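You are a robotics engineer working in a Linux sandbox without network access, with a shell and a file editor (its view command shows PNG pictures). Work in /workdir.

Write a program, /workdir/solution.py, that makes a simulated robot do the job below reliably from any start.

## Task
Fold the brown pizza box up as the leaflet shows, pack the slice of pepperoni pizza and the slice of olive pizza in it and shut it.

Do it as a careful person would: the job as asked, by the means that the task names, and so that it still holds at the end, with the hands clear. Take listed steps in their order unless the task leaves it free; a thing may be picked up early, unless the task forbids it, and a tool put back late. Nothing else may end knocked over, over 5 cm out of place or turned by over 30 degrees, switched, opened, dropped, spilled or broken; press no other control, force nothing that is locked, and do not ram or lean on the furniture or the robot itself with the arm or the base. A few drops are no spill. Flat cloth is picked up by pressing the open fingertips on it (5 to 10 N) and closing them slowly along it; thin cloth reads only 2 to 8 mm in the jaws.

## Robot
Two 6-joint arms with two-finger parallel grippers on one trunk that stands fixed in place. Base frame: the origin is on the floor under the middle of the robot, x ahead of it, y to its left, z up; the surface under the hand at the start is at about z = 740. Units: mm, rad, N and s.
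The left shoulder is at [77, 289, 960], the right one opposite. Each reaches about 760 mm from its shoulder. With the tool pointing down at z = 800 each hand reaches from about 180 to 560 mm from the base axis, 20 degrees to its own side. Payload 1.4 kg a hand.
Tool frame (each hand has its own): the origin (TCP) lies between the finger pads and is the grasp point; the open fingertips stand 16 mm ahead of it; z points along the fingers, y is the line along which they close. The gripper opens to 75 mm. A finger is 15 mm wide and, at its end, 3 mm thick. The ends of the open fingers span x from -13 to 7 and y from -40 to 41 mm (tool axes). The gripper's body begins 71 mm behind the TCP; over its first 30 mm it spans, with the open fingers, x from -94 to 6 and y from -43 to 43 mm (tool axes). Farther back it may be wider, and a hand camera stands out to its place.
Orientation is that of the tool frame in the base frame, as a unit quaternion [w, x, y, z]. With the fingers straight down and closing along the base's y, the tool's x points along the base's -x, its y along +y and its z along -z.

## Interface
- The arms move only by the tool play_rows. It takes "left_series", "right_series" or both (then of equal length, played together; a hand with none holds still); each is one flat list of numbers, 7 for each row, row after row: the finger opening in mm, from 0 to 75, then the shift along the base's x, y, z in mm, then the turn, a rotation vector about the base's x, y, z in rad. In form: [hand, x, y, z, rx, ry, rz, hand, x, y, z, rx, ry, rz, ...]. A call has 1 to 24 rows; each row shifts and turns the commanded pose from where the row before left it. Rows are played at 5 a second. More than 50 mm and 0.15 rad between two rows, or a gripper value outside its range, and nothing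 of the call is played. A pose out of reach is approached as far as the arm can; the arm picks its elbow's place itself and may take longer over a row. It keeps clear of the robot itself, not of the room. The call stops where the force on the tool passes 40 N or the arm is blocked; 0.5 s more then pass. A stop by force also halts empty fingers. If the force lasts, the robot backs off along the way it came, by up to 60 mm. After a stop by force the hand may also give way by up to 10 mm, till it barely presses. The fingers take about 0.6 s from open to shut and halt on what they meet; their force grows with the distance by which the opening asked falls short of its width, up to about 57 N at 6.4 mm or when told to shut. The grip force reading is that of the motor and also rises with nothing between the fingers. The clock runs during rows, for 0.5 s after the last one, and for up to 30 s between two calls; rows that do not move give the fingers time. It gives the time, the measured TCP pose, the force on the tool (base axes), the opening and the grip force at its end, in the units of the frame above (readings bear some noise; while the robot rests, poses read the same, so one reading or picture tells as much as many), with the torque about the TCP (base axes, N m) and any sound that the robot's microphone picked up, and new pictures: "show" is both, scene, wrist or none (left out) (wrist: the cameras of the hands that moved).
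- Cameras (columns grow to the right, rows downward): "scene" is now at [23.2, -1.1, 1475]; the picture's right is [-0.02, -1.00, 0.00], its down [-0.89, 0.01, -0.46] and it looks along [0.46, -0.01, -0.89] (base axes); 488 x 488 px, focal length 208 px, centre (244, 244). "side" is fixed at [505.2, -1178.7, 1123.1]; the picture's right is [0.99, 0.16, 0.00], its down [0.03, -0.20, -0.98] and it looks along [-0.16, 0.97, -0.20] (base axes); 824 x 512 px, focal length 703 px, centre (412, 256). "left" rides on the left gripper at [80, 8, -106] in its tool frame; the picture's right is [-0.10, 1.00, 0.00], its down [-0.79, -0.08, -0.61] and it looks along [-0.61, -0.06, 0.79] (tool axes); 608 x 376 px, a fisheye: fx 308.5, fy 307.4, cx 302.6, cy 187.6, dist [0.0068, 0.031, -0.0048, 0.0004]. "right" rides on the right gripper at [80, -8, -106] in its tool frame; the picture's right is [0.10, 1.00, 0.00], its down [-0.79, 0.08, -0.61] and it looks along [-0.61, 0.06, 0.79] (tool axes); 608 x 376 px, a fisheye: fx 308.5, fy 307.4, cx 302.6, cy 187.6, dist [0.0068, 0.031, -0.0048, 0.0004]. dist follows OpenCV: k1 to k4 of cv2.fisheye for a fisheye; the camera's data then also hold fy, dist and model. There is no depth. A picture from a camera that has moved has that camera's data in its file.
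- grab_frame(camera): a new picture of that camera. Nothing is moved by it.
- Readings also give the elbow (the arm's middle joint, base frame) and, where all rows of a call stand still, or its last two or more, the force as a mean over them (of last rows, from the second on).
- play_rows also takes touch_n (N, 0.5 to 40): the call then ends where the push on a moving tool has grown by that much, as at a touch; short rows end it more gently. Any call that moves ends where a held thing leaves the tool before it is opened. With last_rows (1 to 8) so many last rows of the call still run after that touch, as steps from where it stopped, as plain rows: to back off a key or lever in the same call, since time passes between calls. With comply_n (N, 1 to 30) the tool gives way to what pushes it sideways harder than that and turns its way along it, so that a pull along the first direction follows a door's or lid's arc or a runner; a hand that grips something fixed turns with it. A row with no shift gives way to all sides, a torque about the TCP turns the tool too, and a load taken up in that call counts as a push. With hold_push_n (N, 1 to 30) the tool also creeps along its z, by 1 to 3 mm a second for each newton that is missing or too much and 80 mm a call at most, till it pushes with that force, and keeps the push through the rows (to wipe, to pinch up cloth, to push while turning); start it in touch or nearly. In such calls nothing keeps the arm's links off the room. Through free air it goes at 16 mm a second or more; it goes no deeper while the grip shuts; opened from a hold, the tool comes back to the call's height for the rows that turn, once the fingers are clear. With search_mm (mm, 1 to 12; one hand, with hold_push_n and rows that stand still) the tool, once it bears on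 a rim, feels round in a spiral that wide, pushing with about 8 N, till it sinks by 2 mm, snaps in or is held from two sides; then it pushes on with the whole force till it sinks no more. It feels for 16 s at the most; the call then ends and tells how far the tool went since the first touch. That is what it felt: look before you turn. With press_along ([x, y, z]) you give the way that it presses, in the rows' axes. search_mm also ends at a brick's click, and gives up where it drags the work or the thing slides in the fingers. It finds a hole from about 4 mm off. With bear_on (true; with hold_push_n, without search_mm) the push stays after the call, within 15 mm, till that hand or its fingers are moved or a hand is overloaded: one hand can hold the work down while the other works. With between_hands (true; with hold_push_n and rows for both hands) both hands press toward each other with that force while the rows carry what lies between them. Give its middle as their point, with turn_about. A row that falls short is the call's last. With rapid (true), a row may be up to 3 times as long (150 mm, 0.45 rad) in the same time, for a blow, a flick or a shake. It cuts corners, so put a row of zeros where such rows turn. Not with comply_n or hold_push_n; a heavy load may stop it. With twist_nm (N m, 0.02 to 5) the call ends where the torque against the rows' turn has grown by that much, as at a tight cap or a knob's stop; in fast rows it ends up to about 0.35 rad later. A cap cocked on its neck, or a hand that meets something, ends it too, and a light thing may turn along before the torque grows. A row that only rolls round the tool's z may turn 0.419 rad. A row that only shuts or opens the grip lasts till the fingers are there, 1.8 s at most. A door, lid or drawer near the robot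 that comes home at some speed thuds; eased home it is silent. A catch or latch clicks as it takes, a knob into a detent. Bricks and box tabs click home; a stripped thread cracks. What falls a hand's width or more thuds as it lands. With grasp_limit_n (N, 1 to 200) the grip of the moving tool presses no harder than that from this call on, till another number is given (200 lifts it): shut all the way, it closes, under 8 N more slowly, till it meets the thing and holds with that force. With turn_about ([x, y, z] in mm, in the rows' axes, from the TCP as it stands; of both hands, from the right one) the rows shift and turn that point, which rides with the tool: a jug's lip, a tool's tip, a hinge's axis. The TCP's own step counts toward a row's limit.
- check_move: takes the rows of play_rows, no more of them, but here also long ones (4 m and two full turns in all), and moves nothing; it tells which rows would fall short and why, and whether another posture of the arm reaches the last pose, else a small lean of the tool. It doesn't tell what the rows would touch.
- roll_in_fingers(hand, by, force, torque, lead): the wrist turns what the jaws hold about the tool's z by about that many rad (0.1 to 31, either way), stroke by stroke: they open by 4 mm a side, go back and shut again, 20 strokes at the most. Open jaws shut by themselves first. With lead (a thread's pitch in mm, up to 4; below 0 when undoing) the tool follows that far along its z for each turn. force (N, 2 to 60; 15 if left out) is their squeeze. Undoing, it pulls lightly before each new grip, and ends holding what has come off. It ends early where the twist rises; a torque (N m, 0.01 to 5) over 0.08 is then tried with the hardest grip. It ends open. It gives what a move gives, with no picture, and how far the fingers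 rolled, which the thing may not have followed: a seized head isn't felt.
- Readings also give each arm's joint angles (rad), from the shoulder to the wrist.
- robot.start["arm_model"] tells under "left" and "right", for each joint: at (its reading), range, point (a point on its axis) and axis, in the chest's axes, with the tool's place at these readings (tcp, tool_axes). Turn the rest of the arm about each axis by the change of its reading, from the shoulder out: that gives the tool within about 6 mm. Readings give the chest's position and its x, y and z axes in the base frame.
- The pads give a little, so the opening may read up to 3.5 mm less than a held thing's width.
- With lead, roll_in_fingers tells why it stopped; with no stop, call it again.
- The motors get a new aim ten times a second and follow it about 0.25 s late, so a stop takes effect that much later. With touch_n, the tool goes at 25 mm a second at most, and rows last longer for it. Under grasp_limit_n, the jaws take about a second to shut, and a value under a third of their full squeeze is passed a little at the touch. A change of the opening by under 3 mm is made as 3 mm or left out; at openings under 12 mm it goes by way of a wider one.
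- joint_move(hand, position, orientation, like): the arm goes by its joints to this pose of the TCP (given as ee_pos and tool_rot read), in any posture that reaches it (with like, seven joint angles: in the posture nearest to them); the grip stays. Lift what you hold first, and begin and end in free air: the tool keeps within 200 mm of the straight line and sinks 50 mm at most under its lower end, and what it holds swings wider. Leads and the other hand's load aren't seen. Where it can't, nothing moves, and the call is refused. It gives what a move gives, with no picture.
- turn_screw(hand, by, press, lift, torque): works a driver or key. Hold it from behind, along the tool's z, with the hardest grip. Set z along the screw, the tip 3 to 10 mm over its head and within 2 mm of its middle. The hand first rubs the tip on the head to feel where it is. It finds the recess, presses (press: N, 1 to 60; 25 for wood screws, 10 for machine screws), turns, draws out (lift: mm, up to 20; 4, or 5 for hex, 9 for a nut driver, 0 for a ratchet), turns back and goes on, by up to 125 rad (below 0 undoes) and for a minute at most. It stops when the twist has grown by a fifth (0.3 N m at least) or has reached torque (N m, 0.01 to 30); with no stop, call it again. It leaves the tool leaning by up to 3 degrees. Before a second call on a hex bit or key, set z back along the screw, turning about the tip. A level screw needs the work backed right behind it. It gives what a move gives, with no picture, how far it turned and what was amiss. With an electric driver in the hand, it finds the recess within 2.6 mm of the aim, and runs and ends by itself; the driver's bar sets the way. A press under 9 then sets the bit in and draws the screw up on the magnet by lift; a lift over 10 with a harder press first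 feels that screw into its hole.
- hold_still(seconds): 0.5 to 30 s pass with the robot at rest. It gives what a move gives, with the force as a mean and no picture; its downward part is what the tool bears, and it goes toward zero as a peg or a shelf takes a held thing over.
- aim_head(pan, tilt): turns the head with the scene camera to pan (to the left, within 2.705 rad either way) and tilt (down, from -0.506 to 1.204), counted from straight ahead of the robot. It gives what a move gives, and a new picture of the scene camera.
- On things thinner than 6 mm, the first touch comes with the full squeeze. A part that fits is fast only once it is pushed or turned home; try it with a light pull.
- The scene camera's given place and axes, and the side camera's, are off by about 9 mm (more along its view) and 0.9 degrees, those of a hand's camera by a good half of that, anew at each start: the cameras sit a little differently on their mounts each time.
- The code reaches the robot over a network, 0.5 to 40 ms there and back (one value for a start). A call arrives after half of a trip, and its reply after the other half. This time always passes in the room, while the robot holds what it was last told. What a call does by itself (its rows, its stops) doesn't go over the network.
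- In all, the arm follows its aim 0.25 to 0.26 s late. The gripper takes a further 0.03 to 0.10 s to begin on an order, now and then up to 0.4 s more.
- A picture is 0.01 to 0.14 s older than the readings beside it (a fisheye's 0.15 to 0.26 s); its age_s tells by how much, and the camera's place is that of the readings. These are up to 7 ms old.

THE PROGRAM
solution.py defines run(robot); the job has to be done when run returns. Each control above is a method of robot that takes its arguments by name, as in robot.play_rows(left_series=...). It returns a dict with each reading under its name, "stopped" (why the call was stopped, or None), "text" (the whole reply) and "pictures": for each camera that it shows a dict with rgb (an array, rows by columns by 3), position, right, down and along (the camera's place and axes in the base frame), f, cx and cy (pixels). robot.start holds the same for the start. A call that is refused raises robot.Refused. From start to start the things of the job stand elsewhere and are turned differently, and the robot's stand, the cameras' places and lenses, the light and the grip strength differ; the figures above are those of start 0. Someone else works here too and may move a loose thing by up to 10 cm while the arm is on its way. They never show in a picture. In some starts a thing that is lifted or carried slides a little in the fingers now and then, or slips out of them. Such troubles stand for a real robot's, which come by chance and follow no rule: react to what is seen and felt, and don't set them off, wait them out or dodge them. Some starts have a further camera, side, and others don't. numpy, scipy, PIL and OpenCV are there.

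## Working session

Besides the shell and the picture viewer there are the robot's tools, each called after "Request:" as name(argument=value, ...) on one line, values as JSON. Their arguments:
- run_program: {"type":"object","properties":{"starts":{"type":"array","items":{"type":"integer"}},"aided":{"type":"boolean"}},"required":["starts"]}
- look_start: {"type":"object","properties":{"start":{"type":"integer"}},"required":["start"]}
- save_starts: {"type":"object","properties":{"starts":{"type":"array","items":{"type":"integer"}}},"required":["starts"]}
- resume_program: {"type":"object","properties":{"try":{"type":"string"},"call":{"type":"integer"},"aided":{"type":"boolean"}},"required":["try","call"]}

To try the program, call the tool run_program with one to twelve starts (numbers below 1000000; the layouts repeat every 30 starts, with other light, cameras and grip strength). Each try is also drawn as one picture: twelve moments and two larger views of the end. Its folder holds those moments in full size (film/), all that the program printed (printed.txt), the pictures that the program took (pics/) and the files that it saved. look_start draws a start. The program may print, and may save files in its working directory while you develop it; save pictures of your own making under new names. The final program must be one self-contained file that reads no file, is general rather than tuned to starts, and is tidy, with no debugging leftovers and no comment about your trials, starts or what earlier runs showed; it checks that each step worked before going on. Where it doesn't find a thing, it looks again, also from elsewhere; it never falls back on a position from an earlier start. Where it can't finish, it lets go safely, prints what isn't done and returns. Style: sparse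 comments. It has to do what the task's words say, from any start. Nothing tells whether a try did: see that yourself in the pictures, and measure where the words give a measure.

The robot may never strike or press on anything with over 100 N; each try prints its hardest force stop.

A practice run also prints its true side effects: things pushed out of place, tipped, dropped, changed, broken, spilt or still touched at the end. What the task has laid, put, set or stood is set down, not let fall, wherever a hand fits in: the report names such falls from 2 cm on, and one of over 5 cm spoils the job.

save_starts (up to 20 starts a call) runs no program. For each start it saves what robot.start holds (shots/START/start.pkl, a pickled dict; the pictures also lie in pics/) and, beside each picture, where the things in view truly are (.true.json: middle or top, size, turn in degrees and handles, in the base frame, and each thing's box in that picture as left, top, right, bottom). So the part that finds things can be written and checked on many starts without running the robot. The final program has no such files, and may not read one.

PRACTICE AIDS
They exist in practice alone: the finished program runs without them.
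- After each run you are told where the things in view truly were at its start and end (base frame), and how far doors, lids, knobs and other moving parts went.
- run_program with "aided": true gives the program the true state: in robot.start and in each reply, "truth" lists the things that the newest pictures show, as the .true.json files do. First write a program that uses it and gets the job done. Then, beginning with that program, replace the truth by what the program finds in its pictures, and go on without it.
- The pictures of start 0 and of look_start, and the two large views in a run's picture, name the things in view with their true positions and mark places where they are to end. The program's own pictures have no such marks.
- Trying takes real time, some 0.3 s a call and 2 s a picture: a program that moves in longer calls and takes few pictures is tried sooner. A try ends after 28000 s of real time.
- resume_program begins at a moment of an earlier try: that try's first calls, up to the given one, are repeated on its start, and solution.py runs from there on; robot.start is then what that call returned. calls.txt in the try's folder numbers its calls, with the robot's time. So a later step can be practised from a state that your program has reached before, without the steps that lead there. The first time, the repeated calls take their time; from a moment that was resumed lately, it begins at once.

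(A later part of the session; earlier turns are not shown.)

```bash
cd /workdir && cat src/c_track.py && cat src/b_arm.py
```

```text
def edge_samples(step=5.0):
    """Points on the cut edges and creases: panel, place, direction, and the panel across."""
    names, rows = list(PANELS), []
    for name, (parent, point, out, outline) in PANELS.items():
        children = [child for child in HINGES if PANELS[child][0] == name]
        for a, b in zip(outline, np.roll(outline, -1, 0)):
            if any(max(abs((v - PANELS[c][1]) @ PANELS[c][2]) for v in (a, b)) < 0.1
                   for c in children):
                continue
            crease = parent and max(abs((v - point) @ out) for v in (a, b)) < 0.1
            count = int(norm(b - a) / step)
            for t in (np.arange(count) + 0.5) / max(count, 1):
                rows.append([names.index(name), *(a + (b - a) * t), *unit(b - a),
                             names.index(parent) if crease else -1])
    rows = np.array(rows)
    return rows[:, 0].astype(int), rows[:, 1:4], rows[:, 4:7], rows[:, 7].astype(int)


def carried_by(name):
    return [] if name == "base" else [name] + carried_by(PANELS[name][0])


SAMPLES = edge_samples()
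CARRIES = np.array([[hinge in carried_by(name) for hinge in HINGES] for name in PANELS])
HULLS = [cv2.convexHull(panel[3][:, :2].astype("f4"))[:, 0].astype(float)
         for panel in PANELS.values()]
OUTWARDS = [(np.roll(hull, -1, 0) - hull) @ np.array([[0, -1], [1, 0]]) for hull in HULLS]
RIMS = [np.vstack([np.linspace(a, b, int(norm(b - a) / 20) + 1, endpoint=False)
                   for a, b in zip(outline, np.roll(outline, -1, 0))])
        for *_, outline in PANELS.values()]
OUTLINE, GROOVE, FLUTES, STEP = range(4)
Fit = namedtuple("Fit", "mark quality x cov missed")
RIDGE = [list(PANELS).index(name) for name in ("top", "inner")]


def cast(frames, origin, rays):
    """How far along each ray each panel lies; inf where the ray misses it."""
    hits = []
    for (p, r), hull, outward in zip(frames.values(), HULLS, OUTWARDS):
        start, way = (origin - p) @ r, r.T @ rays.T
        far = -start[2] / (way[2] + 1e-12)
        spot = start[:2, None] + way[:2] * far
        within = (outward @ spot <= dot(hull, outward)[:, None]).all(0)
        hits.append(np.where(within & (far > 0), far, np.inf))
    return np.array(hits).T


def sample(image, pixels):
    u = pixels.astype("f4").reshape(len(pixels), -1, 2)
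    return cv2.remap(image, u, None, cv2.INTER_LINEAR,
                     borderMode=cv2.BORDER_REPLICATE).reshape(pixels.shape[:-1])


def silhouette(view, frames):
    mask = np.zeros(view.free.shape, "u1")
    for (p, r), rim in zip(frames.values(), RIMS):
        cv2.fillPoly(mask, [np.int32(view.pixel(p + rim @ r.T) * 8 + 0.5)], 1, shift=3)
    return mask


class Edges:
    """The edges of the box that a view should show: outlines, flat creases and edges over card."""

    def __init__(self, view, frames, without=(), border=5):
        panel, spot, way, across = SAMPLES
        origins, rots = (np.array(v) for v in zip(*frames.values()))
        point = origins[panel] + np.einsum("nij,nj->ni", rots[panel], spot)
        keep = view.inside(view.pixel(point), border)
        keep &= view.pick(view.free, point) >= (border > 0)
        keep &= ~CARRIES[:, [HINGES.index(hinge) for hinge in without]].any(1)[panel]
        panel, point, way, across = panel[keep], point[keep], way[keep], across[keep]
        along, normal = np.einsum("nij,nj->ni", rots[panel], way), rots[panel][:, :, 2]
        out, sight = cross(along, normal), unit(view.p - point)
        facing, hits, rows = dot(sight, normal), cast(frames, view.p, -sight), np.arange(len(panel))
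        hits[rows, panel] = hits[rows, np.where(across < 0, panel, across)] = np.inf
        seen = hits.min(1) > norm(point - view.p, axis=1) - 1.5
        flat = (across >= 0) & (dot(normal, rots[across][:, :, 2]) > 0.97)
        bent, aside = (across >= 0) & ~flat, unit(cross(along, sight))
        point = point + np.where(bent[:, None], aside, normal) * np.sign(facing)[:, None] * CARD / 2
        pixel = view.pixel(point)
        slopes = (view.pixel(point[:, None] + 0.1 * np.eye(3)) - pixel[:, None]) * 10
        run = np.einsum("nij,ni->nj", slopes, along)
        side = unit(run) @ np.array([[0, 1], [-1, 0]])
        side *= np.sign(np.einsum("nij,ni,nj->n", slopes, out, side))[:, None]
        gain = np.einsum("nij,nj->ni", slopes, side)
        beyond = view.ray(pixel + side * (2 + 5 * norm(gain, axis=1))[:, None])
        outline = ~flat & np.isinf(cast(frames, view.p, beyond).min(1))
        raised = (across < 0) & (point[:, 2] > TABLE + 9)
        keep = seen & (outline | raised | flat & ~np.isin(panel, RIDGE))
        keep &= (np.abs(facing) > 0.12) | raised & (dot(sight, out) > 0)
        cut = np.abs(dot(gain, normal)) * CARD * (dot(sight, out) > 0) * (across < 0)
        kind = np.select([flat, raised & (cut > 2) & (np.abs(way[:, 1]) > 0.7), outline],
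                         [GROOVE, FLUTES, OUTLINE], STEP)
        self.panel, self.point, self.pixel = panel[keep], point[keep], pixel[keep]
        self.side, self.run, self.gain = side[keep], run[keep], gain[keep]
        self.outline, self.kind = outline[keep], kind[keep]
        self.wide = np.where(flat, np.maximum(4 * dot(gain, out), 2), cut)[keep]

    def strength(self, view, offsets):
        """How much the picture looks like each edge at some offsets across it."""
        def at(image, shift, along=(-1.7, 0, 1.7)):
            moved = (offsets[own] + np.reshape(shift, (-1, 1)))[..., None] * self.side[own, None]
            return np.array(
                [sample(image, (self.pixel + self.run * by)[own, None] + moved) for by in along])

        def light(shift):
            return at(view.light, shift).mean(0)

        def warmth(shift):
            return at(view.warmth, shift).mean(0)

        marks = np.zeros(offsets.shape)
        for kind in set(self.kind):
            own = self.kind == kind
            wide = self.wide[own]
            if kind == OUTLINE:
                marks[own] = (warmth(-1) - warmth(1)) / (light(-3) + 20) * (light(4 + wide) > 55)
                continue
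            if kind == GROOVE:
                middle = (light(0) + light(wide / 4) + light(-wide / 4)) / 3
                change = 4 * (np.minimum(light(-wide), light(wide)) - middle)
            elif kind == FLUTES:
                band = np.array(
                    [at(view.light, wide * share, range(-4, 5)) for share in (0.2, 0.5, 0.8)])
                middle, change = band.mean((0, 1)), 1.5 * band.std(1).mean(0)
            else:
                middle, change = light(0), np.abs(light(-1) - light(1))
            marks[own] = change / (middle + 20) * (warmth(wide / 3 - 1) > 0.25 * middle)
        return marks

    def match(self, view, reach):
        """Search across each edge for its place in the picture."""
        steps = np.linspace(-1, 1, 41 if reach.max() > 6 else 21)
        offsets = reach[:, None] * steps
        score = self.strength(view, offsets)
        best, rows = (score * (1 - 0.3 * steps ** 2)).argmax(1), np.arange(len(reach))
        found = (score[rows, best] > 0.1) & (np.abs(steps[best]) < 1)
        found &= (self.kind == OUTLINE) | (reach < 12)
        return offsets[rows, best], found


def likeness(view, frames, grooves=True):
    """How well the box in that state explains the picture, in pixels of edge."""
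    edges = Edges(view, frames)
    if not len(edges.kind):
        return 0
    offsets = np.tile(np.linspace(-2.5, 2.5, 5), (len(edges.kind), 1))
    most = 1 + 0.6 * (edges.kind == FLUTES)
    support = np.clip(edges.strength(view, offsets).max(1) / 0.2, 0, most) - 0.5
    support[(edges.kind == OUTLINE) & (sample(view.light, edges.pixel + 4 * edges.side) < 60)] = 0
    lengths = 5 * norm(edges.run, axis=1) * (grooves | (edges.kind != GROOVE))
    return support @ lengths + view.solid[silhouette(view, frames) > 0].sum() / 6


def misfit(view, frames):
    """The share of the box's outline at which card is missing or runs on."""
    mask, size = silhouette(view, frames), np.ones((11, 11), "u1")
    inner, outer = cv2.erode(mask, size), cv2.dilate(mask, size)
    inner = view.tint[inner > cv2.erode(inner, None)]
    outer = view.tint[cv2.dilate(outer, None) > outer]
    wrong = (inner < -0.7).sum() + (outer > 1.3).sum()
    return (wrong + 30) / (np.count_nonzero(np.r_[inner, outer]) + 30)


def slide_to_fit(view, place, folds, doubtful, span):
    """The place within a span at which the box's outline fits the picture best."""
    edges = Edges(view, panel_frames(place, folds), doubtful, -span * 3)
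    spots, gain = edges.point[edges.outline], edges.gain[edges.outline]
    spin = turn(Z, place[2])
    spots, out = (spots - vec(*place[:2], TABLE)) @ spin, unit(gain) @ spin
    if len(spots) < 20:
        return place
    size, step = vec(1, 1, 1 / 170), max(8, span / 7)
    widths = np.resize([2.5, 5, step], len(spots))[:, None]
    fit = contrast(view, view.brown, spots - out * widths, spots + out * widths)
    seeds = place + grid(*[np.arange(-span, span + 1, step)] * 3) * size

    def score(places):
        return fit(places) - norm((places - place) / size, axis=-1) / span / 50

    return best_place(score, seeds, size * step / 2)[0]


class Tracker:
    """A Kalman filter over the box's place and folds and the errors of arms and cameras."""

    PLACE, FOLDS = slice(0, 3), slice(3, 17)
    CAMERAS = {"left": slice(17, 44), "right": slice(44, 71), "scene": slice(71, 77)}

    def __init__(self, arms):
        self.arms, self.fixed = arms, set(HINGES)
        spread = np.r_[15, 15, 0.05, np.full(14, 1e-3), Arm.SPREAD, Arm.SPREAD,
                       9, 9, 14, np.full(3, 0.015)]
        self.adopt(np.r_[np.zeros(17), Arm.MEAN, Arm.MEAN, np.zeros(6)], np.diag(spread ** 2))

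    def adopt(self, x, cov):
        self.x, self.cov = x, cov
        for side, arm in self.arms.items():
            arm.errors = x[self.CAMERAS[side]].copy()

    @property
    def place(self):
        return self.x[self.PLACE].copy()

    @property
    def folds(self):
        return self.x[self.FOLDS].copy()

    def frames(self):
        return panel_frames(self.x[self.PLACE], self.x[self.FOLDS])

    def angle(self, name):
        return deg(self.x[3 + HINGES.index(name)])

    def spread(self, name):
        return deg(np.sqrt(np.diag(self.cov)[3 + HINGES.index(name)]))

    def expect(self, name, angle, spread):
        i = 3 + HINGES.index(name)
        self.x[i], self.cov[i], self.cov[:, i] = rad(angle), 0, 0
        self.cov[i, i] = rad(spread) ** 2
        self.fixed = self.fixed - {name} if spread else self.fixed | {name}

    def loosen(self, shift):
        self.cov[:3, :3] += np.diag(vec(shift, shift, shift / 150) ** 2)

    def camera(self, view, x):
        errors, play = x[self.CAMERAS[view.name]], np.r_[x[77:], np.zeros(6)][:6]
        if view.name in self.arms:
            arm = self.arms[view.name]
            return arm.camera(arm.q + play, errors)
        return view.given[0] + errors[:3], rot_exp(errors[3:]) @ view.given[1]

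    def aim(self, view):
        view.p, view.r = self.camera(view, self.x)
        return view

    def camera_twists(self, view, x):
        p, r = self.camera(view, x)
        twists = np.zeros((len(x), 6))
        for i in [*range(77)[self.CAMERAS[view.name]], *range(77, len(x))]:
            p1, r1 = self.camera(view, x + 1e-4 * (np.arange(len(x)) == i))
            spin = rot_log(r1 @ r.T) / 1e-4
            twists[i] = -np.r_[(p1 - p) / 1e-4 + cross(p, spin), spin]
        return twists

    def jacobian(self, edges, frames, twists):
        """How each edge shifts across itself with the state."""
        twists[:3] = [*X, 0, 0, 0], [*Y, 0, 0, 0], [*cross(frames["base"][0], Z), *Z]
        for i, name in enumerate(HINGES):
            (p, r), (_, pivot, outward, _) = frames[name], PANELS[name]
            axis = r @ cross(outward, Z)
            twists[3 + i] = np.r_[cross(p + r @ pivot, axis), axis]
        jac = np.c_[edges.gain, cross(edges.point, edges.gain)] @ twists.T
        jac[:, self.FOLDS] *= CARRIES[edges.panel]
        return jac

    def update(self, view, hint, without=()):
        """Fit the state to the edges in a picture, in which the box seems to have that place."""
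        prior = np.r_[self.x, np.zeros(6)]
        cov = np.diag(np.r_[np.zeros(77), np.full(6, 0.002 ** 2)])
        cov[:77, :77] = self.cov
        root = np.linalg.cholesky(cov + 1e-14 * np.eye(83))
        x, twists = prior, self.camera_twists(view, prior)
        for share in (None, 0.8, 0.5, 0.3, 0.15, 0, 0):
            view.p, view.r = self.camera(view, x)
            frames = panel_frames(x[self.PLACE], x[self.FOLDS])
            edges = Edges(view, frames, without)
            if len(edges.panel) < 12:
                return edges.panel, edges.panel < 0
            slopes = self.jacobian(edges, frames, twists)
            jac = slopes @ root
            if share is None:
                shift = slopes[:, :3] @ (hint - x[:3])
                found, reach, miss = 1, 20, 0 * shift
            else:
                near = np.maximum(1.6 * norm(edges.gain, axis=1), 3)
                reach = np.maximum(np.minimum(norm(jac, axis=1), 7 * near) * share, near)
                miss, found = shift, _ = edges.match(view, reach)
            wanted = shift + slopes @ (x - prior)
            for power in (1, 1, 2, 2):
                weight = found / (1 + (miss * 3 / reach) ** 2) ** power / (reach / 2) ** 2
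                weight *= np.where(edges.kind == STEP, 0.3, 1)
                info = np.eye(83) + (jac.T * weight) @ jac
                step = np.linalg.solve(info, (jac.T * weight) @ wanted)
                miss = wanted - jac @ step
            x = prior + root @ step
        view.p, view.r = self.camera(view, x)
        self.adopt(x[:77], (root @ np.linalg.solve(info, root.T))[:77, :77])
        return edges.panel, found & (np.abs(miss) < reach / 2)

    def calibrate(self, view, span):
        """Learn a camera's errors from a picture of the box at rest, if it fits."""
        before = self.x, self.cov
        _, good = self.update(view, slide_to_fit(self.aim(view), self.place, self.folds, (), span))
        if good.sum() / (len(good) + 5) - 2 * misfit(view, self.frames()) > 0.4:
            return True
        self.adopt(*before)
        return False

    def scan(self, view, hinge):
        """Try a fold at every angle, and take the one that the picture speaks for."""
        folds, usual, spread = self.folds, self.angle(hinge), self.spread(hinge)
        angles, marks = np.r_[usual, np.arange(0, 118, 3)], []
        for angle in angles:
            folds[HINGES.index(hinge)] = rad(angle)
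            marks.append(likeness(view, panel_frames(self.place, folds), False))
        marks = marks - 8 * np.log1p(((angles - usual) / max(spread, 3)) ** 2)
        self.x[3 + HINGES.index(hinge)] = rad(angles[marks.argmax()])
        return self.angle(hinge)

    def explain(self, view, place, hinges):
        """Starting from a place, search for the doubtful folds, and fit all to the edges."""
        self.loosen(norm((place - self.place) * vec(1, 1, 150)))
        self.x[:3], before = place, (np.r_[place, self.x[3:]], self.cov.copy())
        if hinges:
            self.update(view, place, hinges)
            place, angles = self.place, [self.scan(view, hinge) for hinge in hinges]
            self.adopt(*before)
            for hinge, angle in zip(hinges, angles):
                self.expect(hinge, angle, max(self.spread(hinge), 6))
        panels, good = self.update(view, place)
        missed = [hinge for i, hinge in enumerate(HINGES, 1) if hinge not in (*self.fixed, "back")
                  and 4 + good[panels == i].sum() < 0.55 * (panels == i).sum()]
        quality = good.sum() / (len(good) + 5) - 2 * misfit(view, self.frames())
        return Fit(likeness(view, self.frames()), quality, self.x, self.cov, missed)

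    def locate(self, view, hinges=(), held=False):
        """Find the box in a picture, first near where it was; tells how well that went."""
        for i, hinge in enumerate(HINGES, 3):
            self.cov[i, i] += rad(0.3 + (self.x[i] > 0.1)) ** 2 * (hinge not in self.fixed)
        start = self.x, self.cov

        def attempt(best, span, hinges):
            self.adopt(start[0].copy(), start[1].copy())
            place = best.x[:3] if best else self.place
            if span:
                place = slide_to_fit(self.aim(view), self.place, self.folds, hinges, span)
            fit = self.explain(view, place, hinges)
            return best if best and best.mark + 30 + span > fit.mark else fit

        best = attempt(None, 0, hinges)
        for span, enough in [(16, 0.75)] if held else [(32, 0.75), (126, 0.5)]:
            if best.quality < enough:
                best = attempt(best, span, hinges)
        if set(best.missed) - set(hinges) and not held:
            suspects = [hinge for hinge in HINGES if hinge in (*hinges, *best.missed)]
            refolded = attempt(best, 0, suspects)
            best = refolded if best.quality > 0.15 or refolded.quality > 0.5 else best
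        self.adopt(*(best[2:4] if best.quality > 0.3 else start))
        self.aim(view)
        return best.quality

    def recognise(self, view, states, held):
        """Which of some sets of folds the picture shows; None if it shows none of them."""
        start, fits = (self.x, self.cov), []
        for state in states:
            self.adopt(start[0].copy(), start[1].copy())
            for hinge, (angle, spread) in state.items():
                self.expect(hinge, angle, spread)
            if self.locate(view, held=held) > 0.3:
                fits.append(
                    (likeness(view, self.frames(), False), state, self.fixed, self.x, self.cov))
        _, state, self.fixed, *fit = max(fits, key=lambda fit: fit[0],
                                         default=(0, None, self.fixed, *start))
        self.adopt(*fit)
        return state

    def see_fingertips(self, view):
        """The open fingertips in the picture tell where the camera sits on the hand."""
        arm = self.arms[view.name]
        value = gaussian_filter(view.rgb.max(2).astype("f4"), 0.6)
        tips = np.array([[6, sign * (arm.width / 2 + 1), 0] for sign in (-1, 1)])

        def predict(x):
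            view.p, view.r = self.camera(view, x)
            p, r = arm.pose(errors=x[self.CAMERAS[arm.side]])
            return view.pixel(p + tips @ r.T).ravel()

        seen = []
        for u in predict(self.x).reshape(2, 2):
            left, top = int(u[0]) - 45, int(u[1]) - 45
            patch = cv2.resize(value[top:top + 110, left:left + 90], None, fx=4, fy=4,
                               interpolation=cv2.INTER_CUBIC)
            level = (np.percentile(patch[-40:], 10) + np.median(patch[:120])) / 2
            labels = cv2.connectedComponents((patch < level).astype("u1"))[1]
            rows, cols = np.nonzero(labels == np.bincount(labels[-1], minlength=2)[1:].argmax() + 1)
            if len(rows) < 500:
                return False
            end = (rows > rows.min() + 4) & (rows < rows.min() + 12)
            if rows.min() == 0 or not 4 < np.ptp(cols[end]) < 48:
                return False
            seen += [left + (cols[end].mean() + 0.5) / 4 - 0.5, top + rows.min() / 4 - 0.5]
        x = self.x
        for _ in range(3):
            now, jac = predict(x), np.zeros((4, 77))
            for i in range(77)[self.CAMERAS[arm.side]][21:]:
                jac[:, i] = (predict(x + 1e-4 * (np.arange(77) == i)) - now) / 1e-4
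            error = seen - now + jac @ (x - self.x)
            doubt = np.linalg.inv(jac @ self.cov @ jac.T + 0.6 * np.eye(4))
            gain = self.cov @ jac.T @ doubt
            x = self.x + gain @ error
        if error @ doubt @ error > 30:
            return False
        self.adopt(x, self.cov - gain @ jac @ self.cov)
        return True
LINK_MASS = vec(1.47, 0.98, 0.47, 0.40, 0.75)
STIFFNESS = vec(80, 80, 80, 10, 10, 10) * 1e3
JOINT_MARGIN = vec(0.1, 0.1, 0.1, 0.08, 0.1, 0.06)
HOME = vec(0.4, 0.7, 1.5, 0.9, 1.57, 0.0)


class Arm:
    """One arm: its error model, its planned rows, and the pose that it was last told."""

    # Joint offsets, joint gains, backlash, shift of the base, shift and turn of the camera.
    MEAN = np.r_[np.zeros(12), vec(-3, -1, 0, -1, 0, -1.5) / 1e3, np.zeros(9)]
    SPREAD = np.r_[vec(20, 25, 25, 45, 45, 50) / 1e3, np.full(6, 0.01), np.full(6, 0.0012),
                   2, 2, 4, np.full(3, 6.0), np.full(3, 0.009)]

    def __init__(self, start, side):
        self.side, self.sign = side, 1 if side == "left" else -1
        self.chain = Chain(start, side)
        self.errors = self.MEAN.copy()
        self.read(start)
        self.told = self.chain.pose(self.q)
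        self.q_told, self.q_plan = self.q.copy(), self.q.copy()
        self.drift, self.trail, self.rows = np.zeros(6), np.zeros((2, 6)), []
        self.opening, self.push, self.aside, self.load = 75.0, np.zeros(6), np.zeros(3), None
        view = View(start["pictures"][side], side)
        w, x, y, z = start[side + "_tool_rot"]
        r = Rotation.from_quat([x, y, z, w]).as_matrix()
        self.mount = r.T @ (view.p - start[side + "_ee_pos"]) - TIP * Z, r.T @ view.r

    def read(self, reply):
        self.q = np.array(reply[self.side + "_joint angles"])[JOINTS]
        self.width, self.force = reply[self.side + "_width"], reply[self.side + "_force"]

    def true_joints(self, q, errors):
        return q + errors[:6] + errors[6:12] * (q - HOME) + errors[12:18] * self.drift

    def pose(self, q=None, errors=None):
        errors = self.errors if errors is None else errors
        p, r = self.chain.pose(self.true_joints(self.q if q is None else q, errors))
        return p + errors[18:21], r

    def lag(self):
        return self.pose(self.q_plan)[0] - self.pose()[0]

    def balls(self, q, opening=None):
        opening = self.opening if opening is None else opening
        return self.chain.balls(self.true_joints(q, self.errors), opening) + self.errors[18:21]

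    def camera(self, q=None, errors=None):
        errors = self.errors if errors is None else errors
        p, r = self.pose(q, errors)
        return p + r @ (self.mount[0] + errors[21:24]), r @ rot_exp(errors[24:]) @ self.mount[1]

    def solve(self, p, r):
        """Joint readings for stacked true poses, and the room (rad) to the nearest limit."""
        e, chain = self.errors, self.chain
        q, spare = chain.solve(p - e[18:21], r)
        q = (q - self.true_joints(np.zeros(6), e)) / (1 + e[6:12])
        room = np.minimum(q - chain.low, chain.high - q) - JOINT_MARGIN
        return q, np.minimum(room.min(-1), (spare - 6) / 100)

    def dead_band(self, q):
        """How far each joint trails its aim through friction."""
        p, r, points, axes = self.chain.frames(q)
        centres = np.vstack([(points[1:4] + points[2:5]) / 2, points[5], p + r @ vec(-35, 0, -100)])
        load = abs(LINK_MASS @ cross(centres - points[1], 9.81e-3 * Z) @ axes[1])
        return vec(5, 3 + 2.1 * load, 15, 13, 10, 9) / 1e3

    def lead(self, q):
        band = self.dead_band(q) + np.where(self.drift > 0, *self.trail)
        return self.drift * band + self.chain.torques(q, self.push) / STIFFNESS

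    def last_aim(self):
        return self.rows[-1][0] if self.rows else self.q_told

    def add_aim(self, aim):
        aim = np.clip(aim, self.chain.low + 0.03, self.chain.high - 0.03)
        last = self.last_aim()
        (p0, r0), (p1, r1) = self.chain.pose(last), self.chain.pose(aim)
        count = int(max(norm(p1 - p0) / 45, norm(rot_log(r1 @ r0.T)) / 0.135)) + 1
        self.rows += [(last + (aim - last) * (i + 1) / count, self.opening) for i in range(count)]

    def add(self, q):
        self.drift = np.clip(self.drift + (q - self.q_plan) / 0.002, -1, 1)
        self.q_plan = q
        self.add_aim(q + self.lead(q))

    def line(self, p=None, r=None, opening=None, push=None, step=30.0, rows=1):
        """Plan a straight move of the fingertips; push is the force to press with at its end."""
        p0, r0 = self.pose(self.q_plan)
        p, r = p0 if p is None else p, r0 if r is None else r
        spin = rot_log(r @ r0.T)
        pushes = self.push, self.push if push is None else np.r_[push, 0, 0, 0][:6]
        openings = self.opening, self.opening if opening is None else opening
        harder = norm(pushes[1][:3]) - norm(pushes[0][:3])
        count = int(np.ceil(max(rows, norm(p - p0) / step, norm(spin) / 0.11, harder / 3)))
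        for t in np.arange(1, count + 1) / count:
            self.push = pushes[0] + (pushes[1] - pushes[0]) * t
            self.opening = openings[0] + (openings[1] - openings[0]) * t
            q, room = self.solve(p0 + (p - p0) * t, rot_exp(spin * t) @ r0)
            if room < -0.25:
                raise Failed(f"a pose is out of the {self.side} arm's reach")
            self.add(q)

    def shift(self, by, **options):
        self.line(self.pose(self.q_plan)[0] + by, **options)

    def withdraw(self, distance, opening=None):
        """Stop pressing, open, and draw the fingers back along themselves."""
        self.line(push=np.zeros(3), rows=2)
        if opening is not None:
            self.grip(opening)
        self.shift(-distance * self.pose(self.q_plan)[1][:, 2], step=15)

    def retreat(self):
        """Let go and draw back as far as the arm can, along the fingers and then upward."""
        with suppress(Failed):
            self.withdraw(30, min(75, self.width + 25) if self.width > 1.5 else None)
        with suppress(Failed):
            self.shift(45 * Z, step=15)

    def grip(self, opening, rows=3):
        self.opening = opening
        self.wait(rows)

    def wait(self, rows):
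        self.rows += [(self.last_aim(), self.opening)] * rows

    def trim(self):
        """Learn from what the joints still lack, and plan a row that takes it up."""
        error, band = self.q_plan - self.q, self.dead_band(self.q)
        self.trail += np.array([self.drift > 0.9, self.drift < -0.9]) * error * self.drift
        self.trail = np.clip(self.trail, -0.4 * band, 0.6 * band)
        self.drift = np.where(np.abs(error) > 0.003, np.sign(error), self.drift)
        self.add_aim(self.q_plan + self.lead(self.q_plan))

    def series(self, count):
        self.wait(max(0, count - len(self.rows)))
        values = []
        for self.q_told, opening in self.rows[:count]:
            p, r = self.chain.pose(self.q_told)
            p = p + self.aside
            shift = p - TIP * r[:, 2] - self.told[0] + TIP * self.told[1][:, 2]
            values += [np.clip(opening, 0, 75), *shift, *rot_log(r @ self.told[1].T)]
            self.told = p, r
        del self.rows[:count]
        return [float(v) for v in values]

    def resume(self, rows):
        """Go on with these rows from where a stop has left the arm."""
        aim, opening = rows[0]
        self.rows = [(q, opening) for q in np.linspace(self.q_told, aim, 9)[1:]] + rows[1:]

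    def forget_plan(self):
        self.rows, self.push, self.drift, self.aside = [], np.zeros(6), np.zeros(6), np.zeros(3)
        self.q_plan = self.q.copy()
```

```bash
cd /workdir && sed -n 1,470p src/g_job.py
```

```text
KINDS = "pepperoni", "olive"
SLICE_RIM = np.vstack([np.linspace((0, -49.5, 0), (side * 31.4, 44.4, 0), 12) for side in (1, -1)]
                      + [grid(range(-20, 21, 10), [49], [0])])
SLICE_WEIGHT = vec(0, 17, 0)
SIDES, FRONT_EARS, BACK_EARS, WINGS = (
    [(name, 1), (name, -1)] for name in ("side", "front ear", "back ear", "wing"))
FRONT = "front", "top", "inner"
ROLLED = dict.fromkeys((*FRONT, *SIDES, *FRONT_EARS), (90, 0))
UNROLLED = [{**dict(zip(FRONT, folds)), **dict.fromkeys(SIDES, (76, 3)),
             **dict.fromkeys(FRONT_EARS, (86, 7))}
            for folds in ([(46, 9), (45, 12), (52, 12)], [(45, 9), (38, 12), (5, 8)],
                          [(38, 10), (4, 5), (2, 3)], [(0, 0)] * 3)]
SHUT = {"back": (88, 1), "lid": (94, 3), "flap": (85, 0), **dict.fromkeys(WINGS, (93, 0))}
OPEN = [{"back": (back, 8), "lid": (lid, 8), "flap": (flap, 9)} for back, lid, flap in (
    (52, 55, 28), (52, 55, 58), (38, 42, 50), (42, 22, 58), (42, 2, 58), (18, 0, 58))]


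def room_in_box(places):
    """How far slices at these places in the box keep from where the wings and the flap go."""
    return (vec(79, 80) - np.abs(placed(places, SLICE_RIM)[..., :2] - vec(0, 2))).min((-1, -2))


def fingers_fit(place):
    """Whether the open fingers find room beside a slice at that place in the box."""
    return np.abs(placed(place, grid((-42, 42), (-10, 30), [0]))[:, :2]).max() < 84


def free_berths(taken):
    """The best place in the box for each turn of a slice, beside one that is or will be there."""
    berths = []
    for angle in rad(np.arange(0, 360, 30)):
        places = grid(*[np.arange(-48, 49, 6)] * 2, [angle])
        opposite = places * vec(-1, -1, 1) + np.pi * Z
        others = placed(opposite if taken is None else taken[None], SLICE_RIM)
        between = norm(placed(places, SLICE_RIM)[:, :, None] - others[:, None], axis=-1).min((1, 2))
        room = np.minimum(room_in_box(places), between - 11)
        berths.append((places[room.argmax()], room.max()))
    return [(place, room) for place, room in berths if room > 1]


class Job(Rig):
    """The steps of the job; each looks first, acts, and tells whether it has worked."""

    def __init__(self, robot):
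        super().__init__(robot)
        self.planner, self.lowered = Planner(self), False
        self.walls, self.laid, self.slices, self.board, self.leaflet = [], set(), {}, None, None

    def track(self, view, hinges=(), held=False):
        return self.box.locate(view, hinges, held) > 0.3

    def still_picture(self, arm):
        arm.wait(2)
        self.play()
        return self.picture(arm.side)

    def box_picture(self, arm):
        """A hand's picture, in which other things of the card's colour are marked, too."""
        view = self.still_picture(arm)
        board = grid((-82, 0, 82), range(-132, 133, 66), (0, 22))
        view.paint(view.free, placed(self.board, board), 0)
        if arm.load:
            (p, r), grip = arm.pose(), arm.load[0]
            rim = np.vstack([SLICE_RIM * vec(1.3, 1.2, 1) + height * Z for height in (-8, 24)])
            view.paint(view.free, p + (rim - grip.p) @ grip.r @ r.T, 0)
        return view

    def glance(self, arm, *hinges, held=False):
        return self.track(self.box_picture(arm), hinges, held)

    def look(self, arm, *hinges):
        """Check on the box; where the picture shows too little of it, also from elsewhere."""
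        before, posture, opening = self.box.place, arm.q_plan, arm.opening
        if not self.glance(arm, *hinges):
            self.inspect(arm, within(before, arm.pose()[0]) * vec(0.7, 0.7, 0) + 20 * Z, *hinges)
        if apart(before, self.box.place) > 40:
            raise Failed("the box has moved")
        if arm.q_plan is not posture:
            arm.grip(opening)
            self.travel(arm, posture)

    def viewpoint(self, arm, spot, place=None, unlike=(), distances=(110, 160)):
        """Bring a hand's camera over a spot, in a posture near the present one or unlike some."""
        ways = Viewer.ways(spot, distances)
        marks, q = self.planner.rate(arm, ways, self.box.place if place is None else place)
        marks += np.minimum(self.room(arm, q[:, 0]), 0) * 3
        if len(unlike):
            marks += 12 * np.min([norm((q[:, 0] - old) * vec(1, 1, 1, 1, 2, 0.6), axis=1)
                                  for old in unlike], 0)
        else:
            marks -= 3 * norm(q[:, 0] - arm.q, axis=1)
        if marks.max() < -60:
            raise OutOfReach(f"the {arm.side} camera can't get near")
        self.visit(arm, ways[marks.argmax()].pose, place)

    def inspect(self, arm, spot, *hinges):
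        tried = []
        for _ in range(3):
            if arm.load:
                arm.shift(40 * Z, step=14)
            else:
                self.viewpoint(arm, spot, unlike=tried)
            if self.glance(arm, *hinges):
                return
            tried.append(arm.q)
        raise Failed("the box can't be made out")

    def turned_out(self, arm, hoped, *feared):
        """Look whether the box has the folds hoped for."""
        tried = []
        self.box.loosen(3)
        for _ in range(4):
            self.viewpoint(arm, vec(0, -40, 35), unlike=tried)
            state = self.box.recognise(self.box_picture(arm), (hoped, *feared), len(tried) < 2)
            if state:
                return state is hoped
            tried.append(arm.q)
        raise Failed("the box can't be made out")

    def hand_for(self, place):
        return min(self.arms.values(), key=lambda arm: norm(arm.chain.foot[:2] - place[:2]))

    def overview(self):
        """A scene picture with the arms out of the way, and the box's place in it."""
        for arm in self.arms.values():
            self.park(arm)
        for pan, tilt in ((0.4, 1.1), (-0.4, 1.1), (0, 0.9), (0, 1.1)):
            scene = self.picture("scene")
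            place, mark = find_box(scene, self.box.folds)
            if mark > 0.33:
                return scene, vec(*place[:2], wrap(place[2]))
            with suppress(self.robot.Refused, AttributeError):
                self.robot.aim_head(pan=pan, tilt=tilt)
        raise Failed("the box isn't in sight")

    def find_again(self):
        self.box.loosen(8)
        arm = self.hand_for(self.box.place)
        try:
            self.park(self.other(arm))
            self.inspect(arm, 20 * Z)
        except Failed:
            scene, place = self.overview()
            if abs(wrap(place[2] - self.box.place[2])) > 1:
                place = self.box.place
            self.box.x[:3] = slide_to_fit(scene, place, self.box.folds, (), 126)
            self.box.loosen(15)
            self.inspect(self.hand_for(self.box.place), 20 * Z)

    def survey(self):
        """Find the things, and learn each arm's errors from how its camera sees the flat blank."""
        self.box = Tracker(self.arms)
        scene, first = self.overview()
        self.box.x[:3] = first
        self.box.update(scene, first)
        self.note_surroundings([scene])
        views = []
        for arm in sorted(self.arms.values(), key=lambda arm: -arm.sign * first[1]):
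            tried = []
            spots = sorted(grid([0], (-110, -30, 50, 130, 210), [0]),
                           key=lambda spot: norm(placed(first, spot[None]) - arm.chain.foot))
            for spot in (spots[0], spots[3], spots[1], spots[2], spots[0], spots[1]):
                with suppress(OutOfReach):
                    self.viewpoint(arm, spot, unlike=tried,
                                   distances=(90, 140) if tried else (190,))
                    view = self.box_picture(arm)
                    self.box.see_fingertips(view)
                    views += [view] * self.box.calibrate(view, 48 if tried else 98)
                    tried.append(arm.q)
            self.park(arm)
        scene, last = self.overview()
        self.note_surroundings([scene, *views])
        return len(views) > 6 and apart(last, self.box.place) < 12

    def note_surroundings(self, views):
        self.board, self.leaflet = None, None
        self.check_surroundings(views)
        self.edge = find_table_edge(views[0], self.box.place)

    def check_surroundings(self, views):
        self.board = find_board(views[0], self.box.frames(), self.board)[0]
        self.leaflet = find_leaflet(views, self.leaflet)[0]
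        self.things = [leaflet_block(self.leaflet), *board_blocks(self.board)]

    def prepare(self, *roles, enough=-7, **options):
        """Choose the hands and ways for a step, and first slide the box to where they reach."""
        self.check_surroundings([self.picture("scene")])
        for _ in range(4):
            _, arms, ways, carry = self.planner.choose(roles, self.walls, enough, **options)
            if not arms:
                break
            if not carry:
                self.park(self.other(arms[-1]))
                return *arms, *ways
            self.carry(*carry)
            enough -= 8
        raise OutOfReach("the hands find no room")

    def carry(self, arm, way, path):
        self.park(self.other(arm))
        if self.walls:
            height = 29 if self.slices else 14
            rest = self.pinch(arm, way, way.wall, height)
            hold = way.pose(height + 2)
        else:
            self.visit(arm, way.pose(72))
            self.look(arm)
            self.move(arm, way.pose(12), step=12)
            self.move(arm, way.pose(2, -8 * Z), rows=7)
            ahead = unit(vec(*(path[-1] - path[0])[:2], 0)) @ turn(Z, path[0, 2])
            hold = way.pose(2, 2.5 * ahead - 8 * Z)
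        for place in path[1:]:
            self.move(arm, hold, place, step=10)
        self.settle(arm, 3)
        self.box.x[:3] = path[-1]
        self.box.loosen(5 if self.walls else 20)
        arm.withdraw(62, max(arm.opening, 45))
        if self.walls:
            self.box.expect(way.wall, rest, 5)
        if not self.glance(arm):
            self.find_again()

    def pinch(self, arm, way, wall, height, held=False):
        self.visit(arm, way.pose(72, 45, wall=wall, aside=6))
        if held:
            self.glance(arm, held=True)
        else:
            self.look(arm)
        aside = 0 if wall == "front" else 24 * np.cos(rad(self.box.angle(wall)))
        self.move(arm, way.pose(66, 45, wall=wall, aside=aside))
        self.settle(arm, 2.5)
        self.move(arm, way.pose(height, 45, wall=wall, aside=aside / 2), step=10)
        self.settle(arm)
        self.move(arm, way.pose(height, wall=wall), rows=5)
        self.clench(arm, 8)
        arm.wait(2)
        self.play(grasp_limit_n=30)
        rest = self.box.angle(wall)
        self.box.loosen(4)
        self.box.expect(wall, 88, 3)
        return rest

    def crease(self, hinge, length, top, enough):
        arm, way = self.prepare(Creaser.ways(hinge))
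        self.visit(arm, way.pose(0, 75, 22, 75))
        angles = []
        for _ in range(9):
            views = way.views()
            marks, _ = self.planner.rate(arm, views, self.box.place)
            self.move(arm, views[marks.argmax()].pose, step=15)
            self.look(arm, *{hinge} - self.box.fixed)
            angle = self.box.angle(hinge)
            if angle > enough:
                return True
            in_vain = sum(angle < earlier + 1.5 for earlier in angles)
            if in_vain > 2:
                raise Failed("the crease doesn't take")
            if self.planner.rate(arm, [way], self.box.place)[0][0] < -30 - way.cost:
                break
            angles.append(angle)
            firm = in_vain == 1 and angle < 5
            angle *= angle > (20 if in_vain else 12)
            reached = self.stroke(arm, way, length, angle, top, firm)
            self.box.expect(hinge, 0.58 * (reached - 16), 12)
            self.box.loosen(4)
        return False

    def stroke(self, arm, way, length, angle, top, firm):
        """Roll the panel up by its gripped edge or, once it is steep, sweep it over."""
        def put(*where, rows=1, step=30, **forces):
            self.move(arm, way.pose(*where, **forces), rows=rows, step=step)

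        out, up = length * upward(angle)[1:]
        back, start, lean = min(70 - out, 44 if top < 160 else 48), 5.5 if angle < 4 else 1, 0
        put(start, 75, back, 62)
        put(start, 75, back, 16, step=10)
        self.settle(arm)
        put(start, 75, back, 7, step=6)
        put(start, 75, back, 5 if angle < 4 else 3, press=18, share=0, rows=3)
        width, reached = back + out, angle
        if angle < 30:
            for i, opening in enumerate(np.arange(72, width - 17, -3)):
                put(start * max(0.4, 1 - i / 11), max(opening, width - 2), back - min(i + 1, 2),
                    opening=opening, press=18, share=0, rows=1 + (opening < width + 4))
            self.play(grasp_limit_n=9)
            width, back = arm.width, np.clip(arm.width + 1 - out, back - 10, back + 5)
        elif angle < 45:
            put(0, width, back, press=23, rows=3)
            self.play(grasp_limit_n=9)
        if angle < 45:
            harder = firm * np.clip(27 - arm.force[2], 0, 12)
            put(0, width, back, opening=width - 9, press=23 + harder, pull=2 + harder / 4,
                rows=1 + 5 * firm)
            arm.wait(3)
            while lean < 31 and reached < 100:
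                reached += 3
                _, x, z = back * Y + length * upward(reached)
                width = np.sqrt(max(x * x + z * z - up * up, 100))
                lean = deg(np.arctan2(z, x) - np.arctan2(up, width))
                extra = np.interp(lean, [14, 28], [harder, 0])
                put(-lean, width - 1, back, opening=width - 8 - harder / 3, press=23 + extra,
                    roll=min(270, lean * 15), pull=3 + extra / 4, rows=1 + (firm and lean < 14))
            self.play(grasp_limit_n=float(16 + harder / 3) if angle < 20 else 11)
        if reached - lean > 36 and back > 33:
            top = top if back > 43 else min(top, 132)
            for reached in (*np.arange(reached + 8, top, 8), top):
                reach = min(0.62 * length, 0.545 * back / np.sin(rad(max(reached, 92) - 33)))
                touch = back * Y + reach * upward(reached)
                _, x, z = touch - 2 * upward(reached + 90) - CARD / 2 * Z
                over = reached > 115
                lean = min(33, lean + 8, deg(np.arctan2(z, x)) if over else 33)
                width = max((np.hypot(x, z) - 2) * over,
                            (back * Y + length * upward(reached)) @ upward(lean))
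                put(-lean, min(width, 75), back, press=np.interp(reached, [130, 170], [23, 18]),
                    roll=np.interp(reached, [100, 160], [250, -60]), pull=3)
            arm.wait(2)
            self.play(grasp_limit_n=14)
            put(-lean, arm.width, back, press=11, rows=2)
            put(-25, back + 5, back, press=13, roll=100, rows=6)
            put(-12, 72, back, press=12, rows=3)
        arm.line(opening=75, rows=3)
        arm.withdraw(22)
        put(0, 75, back, 66, step=15)
        return reached

    def hold_down(self, arm, way):
        self.visit(arm, way.pose(60))
        self.clench(arm)
        self.move(arm, way.pose(16), step=15)
        self.move(arm, way.pose(5), step=5)
        self.move(arm, way.pose(1, 4), rows=4)
        self.move(arm, way.pose(0, 20))
        self.play()
        self.box.loosen(1.5)

    def fold_ear(self, hinge, enough):
        side, root = PANELS[hinge][:2]
        spots = [(0, -40), (0, 40),
                 *grid((-60, 0, 60), (170, 240, -175)[:2 + (self.box.angle("front") < 10)])]
        arm, holder, way, hold = self.prepare(
            Sweeper.ways(hinge, self.box.folds), Presser.ways(spots, root), enough=-16)
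        self.hold_down(holder, hold)
        self.visit(arm, way.hover(-12).off(15 * Z, 75))
        self.look(arm, side, hinge)
        way.frame, start = panel_frames(None, self.box.folds)[side], self.box.angle(hinge) - 12
        self.move(arm, way.hover(start))
        self.clench(arm)
        self.move(arm, way.pose(start).off(6 * hinge[1] * X), step=10)
        self.settle(arm, 2.5)
        for angle in np.linspace(start, EAR_FOLD, 18):
            self.move(arm, way.pose(angle, np.interp(angle - start, [10, 26], [0, 1.4])))
        arm.wait(2)
        self.play()
        for angle in np.linspace(EAR_FOLD - 20, 80, 4):
            self.move(arm, way.pose(angle, 0))
        self.play()
        for hand in (arm, holder):
            hand.withdraw(0)
            hand.shift(72 * Z, step=20)
        self.box.expect(hinge, 84, 10)
        self.box.expect(side, self.box.angle(side) - 4, 5)
        self.box.loosen(2)
        self.park(holder)
        self.inspect(arm, root * vec(0.6, 1, 0) + 20 * Z, side, hinge)
        return self.box.angle(hinge) > enough

    def fold_front(self):
        arm, holder, way, hold = self.prepare(Roller.ways(), SideHolder.ways(),
                                              enough=-14, moving="front")
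        front, top, inner = (self.box.angle(hinge) for hinge in FRONT)
        self.pinch(holder, hold, SIDES[0], 8)
        holder.withdraw(65, 35)
        self.box.expect(SIDES[0], 77, 3)
        self.pinch(holder, hold, SIDES[1], 8)
        self.inspect(arm, vec(0, -120, 0))
        with self.trying():
            if front < 25:
                self.lift_front(arm, holder, way)
            else:
                self.right_front(arm, holder, way, front, top, inner)
            self.bend_front(arm, holder, way, hold, max(top, 9), max(inner, 6))
            self.roll_front(arm, way, max(inner, 16))
            self.seat_tabs(arm, way)
            self.park(arm)
            holder.withdraw(65, 35)
            self.play()
        self.park(arm)
        return self.turned_out(holder, ROLLED, *UNROLLED)

    def bear_down(self, holder, *force, rows=8):
        holder.line(push=turn(Z, self.box.place[2]) @ force, rows=rows)

    def lift_front(self, arm, holder, way):
        """Tip the box, so that the shut fingers get under its front edge, and raise that."""
        home = holder.pose()[0] - 1.5 * Z
        holder.shift(20 * Z, push=0.5 * Z, step=6)
        self.settle(holder)
        self.visit(arm, way.under(-212, 55))
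        self.clench(arm)
        for y, z in ((-203, 7), (-199, 4)):
            self.move(arm, way.under(y, z), step=8)
            self.settle(arm, 1)
        self.move(arm, way.under(-186, 5, Y), step=4)
        self.move(arm, way.under(-181, 11, (0, 1.5, 0.5)), rows=3)
        self.play()
        holder.line(home, push=-Z, rows=5)
        self.bear_down(holder, 0, -1, -20)
        self.move(arm, way.under(-183, 13, (0, 2.5, 2)), rows=5)
        arm.wait(6)
        for angle in range(10, 91, 5):
            self.move(arm, way.raising(angle))
        self.play()

    def right_front(self, arm, holder, way, front, top, inner):
        """Stand a front wall up again that has sprung back."""
        first = way.rolling(top - 10, inner, 32, -36, 0, 48, front - 10)
        self.visit(arm, first.off(60 * upward(54, -1)))
        self.bear_down(holder, 0, -1, -20)
        self.move(arm, first, step=8)
        for angle in np.linspace(front, 90.5, 10):
            self.move(arm, way.rolling(top + 5, inner + 5, 32, -36, 2.3, 48, angle), step=8)
        self.play()

    def bend_front(self, arm, holder, way, hold, top, inner):
        """Bend the inner wall over the first ear, and hold it while the holder changes sides."""
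        for hinge, angle in zip((*FRONT, *FRONT_EARS), (89, top, inner, 90, 90)):
            self.box.expect(hinge, angle, 3 + top / 10)
        self.box.x[:2] -= 0.6 * holder.lag()[:2]
        self.box.loosen(4)
        if self.glance(arm, "front", held=True) and self.box.angle("front") < 70:
            raise Failed("the front wall stayed down")
        if top < 15:
            self.move(arm, way.rolling(10, 7, 33, -32, 3.5, 48), rows=8)
        self.bear_down(holder, 0, -3, -20)
        for angle in (15, 25, 35, 45):
            self.move(arm, way.rolling(max(angle, top), max(inner, 13), 32, -38, 5, 48), rows=3)
        self.play(grasp_limit_n=25)
        self.move(arm, way.bent(max(inner, 16)), rows=4)
        self.bear_down(holder, 0, 0, -10, rows=4)
        self.play()
        holder.withdraw(65, 35)
        self.play()
        for hinge, angle in zip(("top", "inner", *SIDES, *FRONT_EARS),
                                (60, max(inner, 13), 80, 86, 107, 95)):
            self.box.expect(hinge, angle, 4)
        self.box.loosen(2)
        self.pinch(holder, hold, SIDES[0], 8, held=True)
        holder.line(holder.pose()[0] - 2 * Z)
        self.bear_down(holder, 0, -3, -20)
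        for hinge, angle in zip(("top", SIDES[0], FRONT_EARS[0]), (73, 90, 90)):
            self.box.expect(hinge, angle, 3)
        self.glance(arm, held=True)

    def roll_front(self, arm, way, inner):
        self.move(arm, way.bent(inner, 1), rows=8)
        arm.wait(2)
        self.play()
        self.move(arm, way.rolled(54 + inner), rows=8)
        for angle in np.linspace(64 + inner, 160, 9):
            self.move(arm, way.rolled(angle), rows=3)
            arm.wait(1)
        self.play(grasp_limit_n=25)

    def seat_tabs(self, arm, way):
        """Squeeze the inner wall against the ears; the inner finger rises to let the tabs slide."""
        for enough in (10.5, 10.5, 10.5, 11.5, 12.5, 14):
            self.move(arm, way.squeezing(3, arm.width + 3), rows=3)
            for share in np.linspace(0.2, 1, 5):
                self.move(arm, way.squeezing(3 - 7 * share, arm.width * (1 - share)), rows=2)
                arm.wait(2)
```

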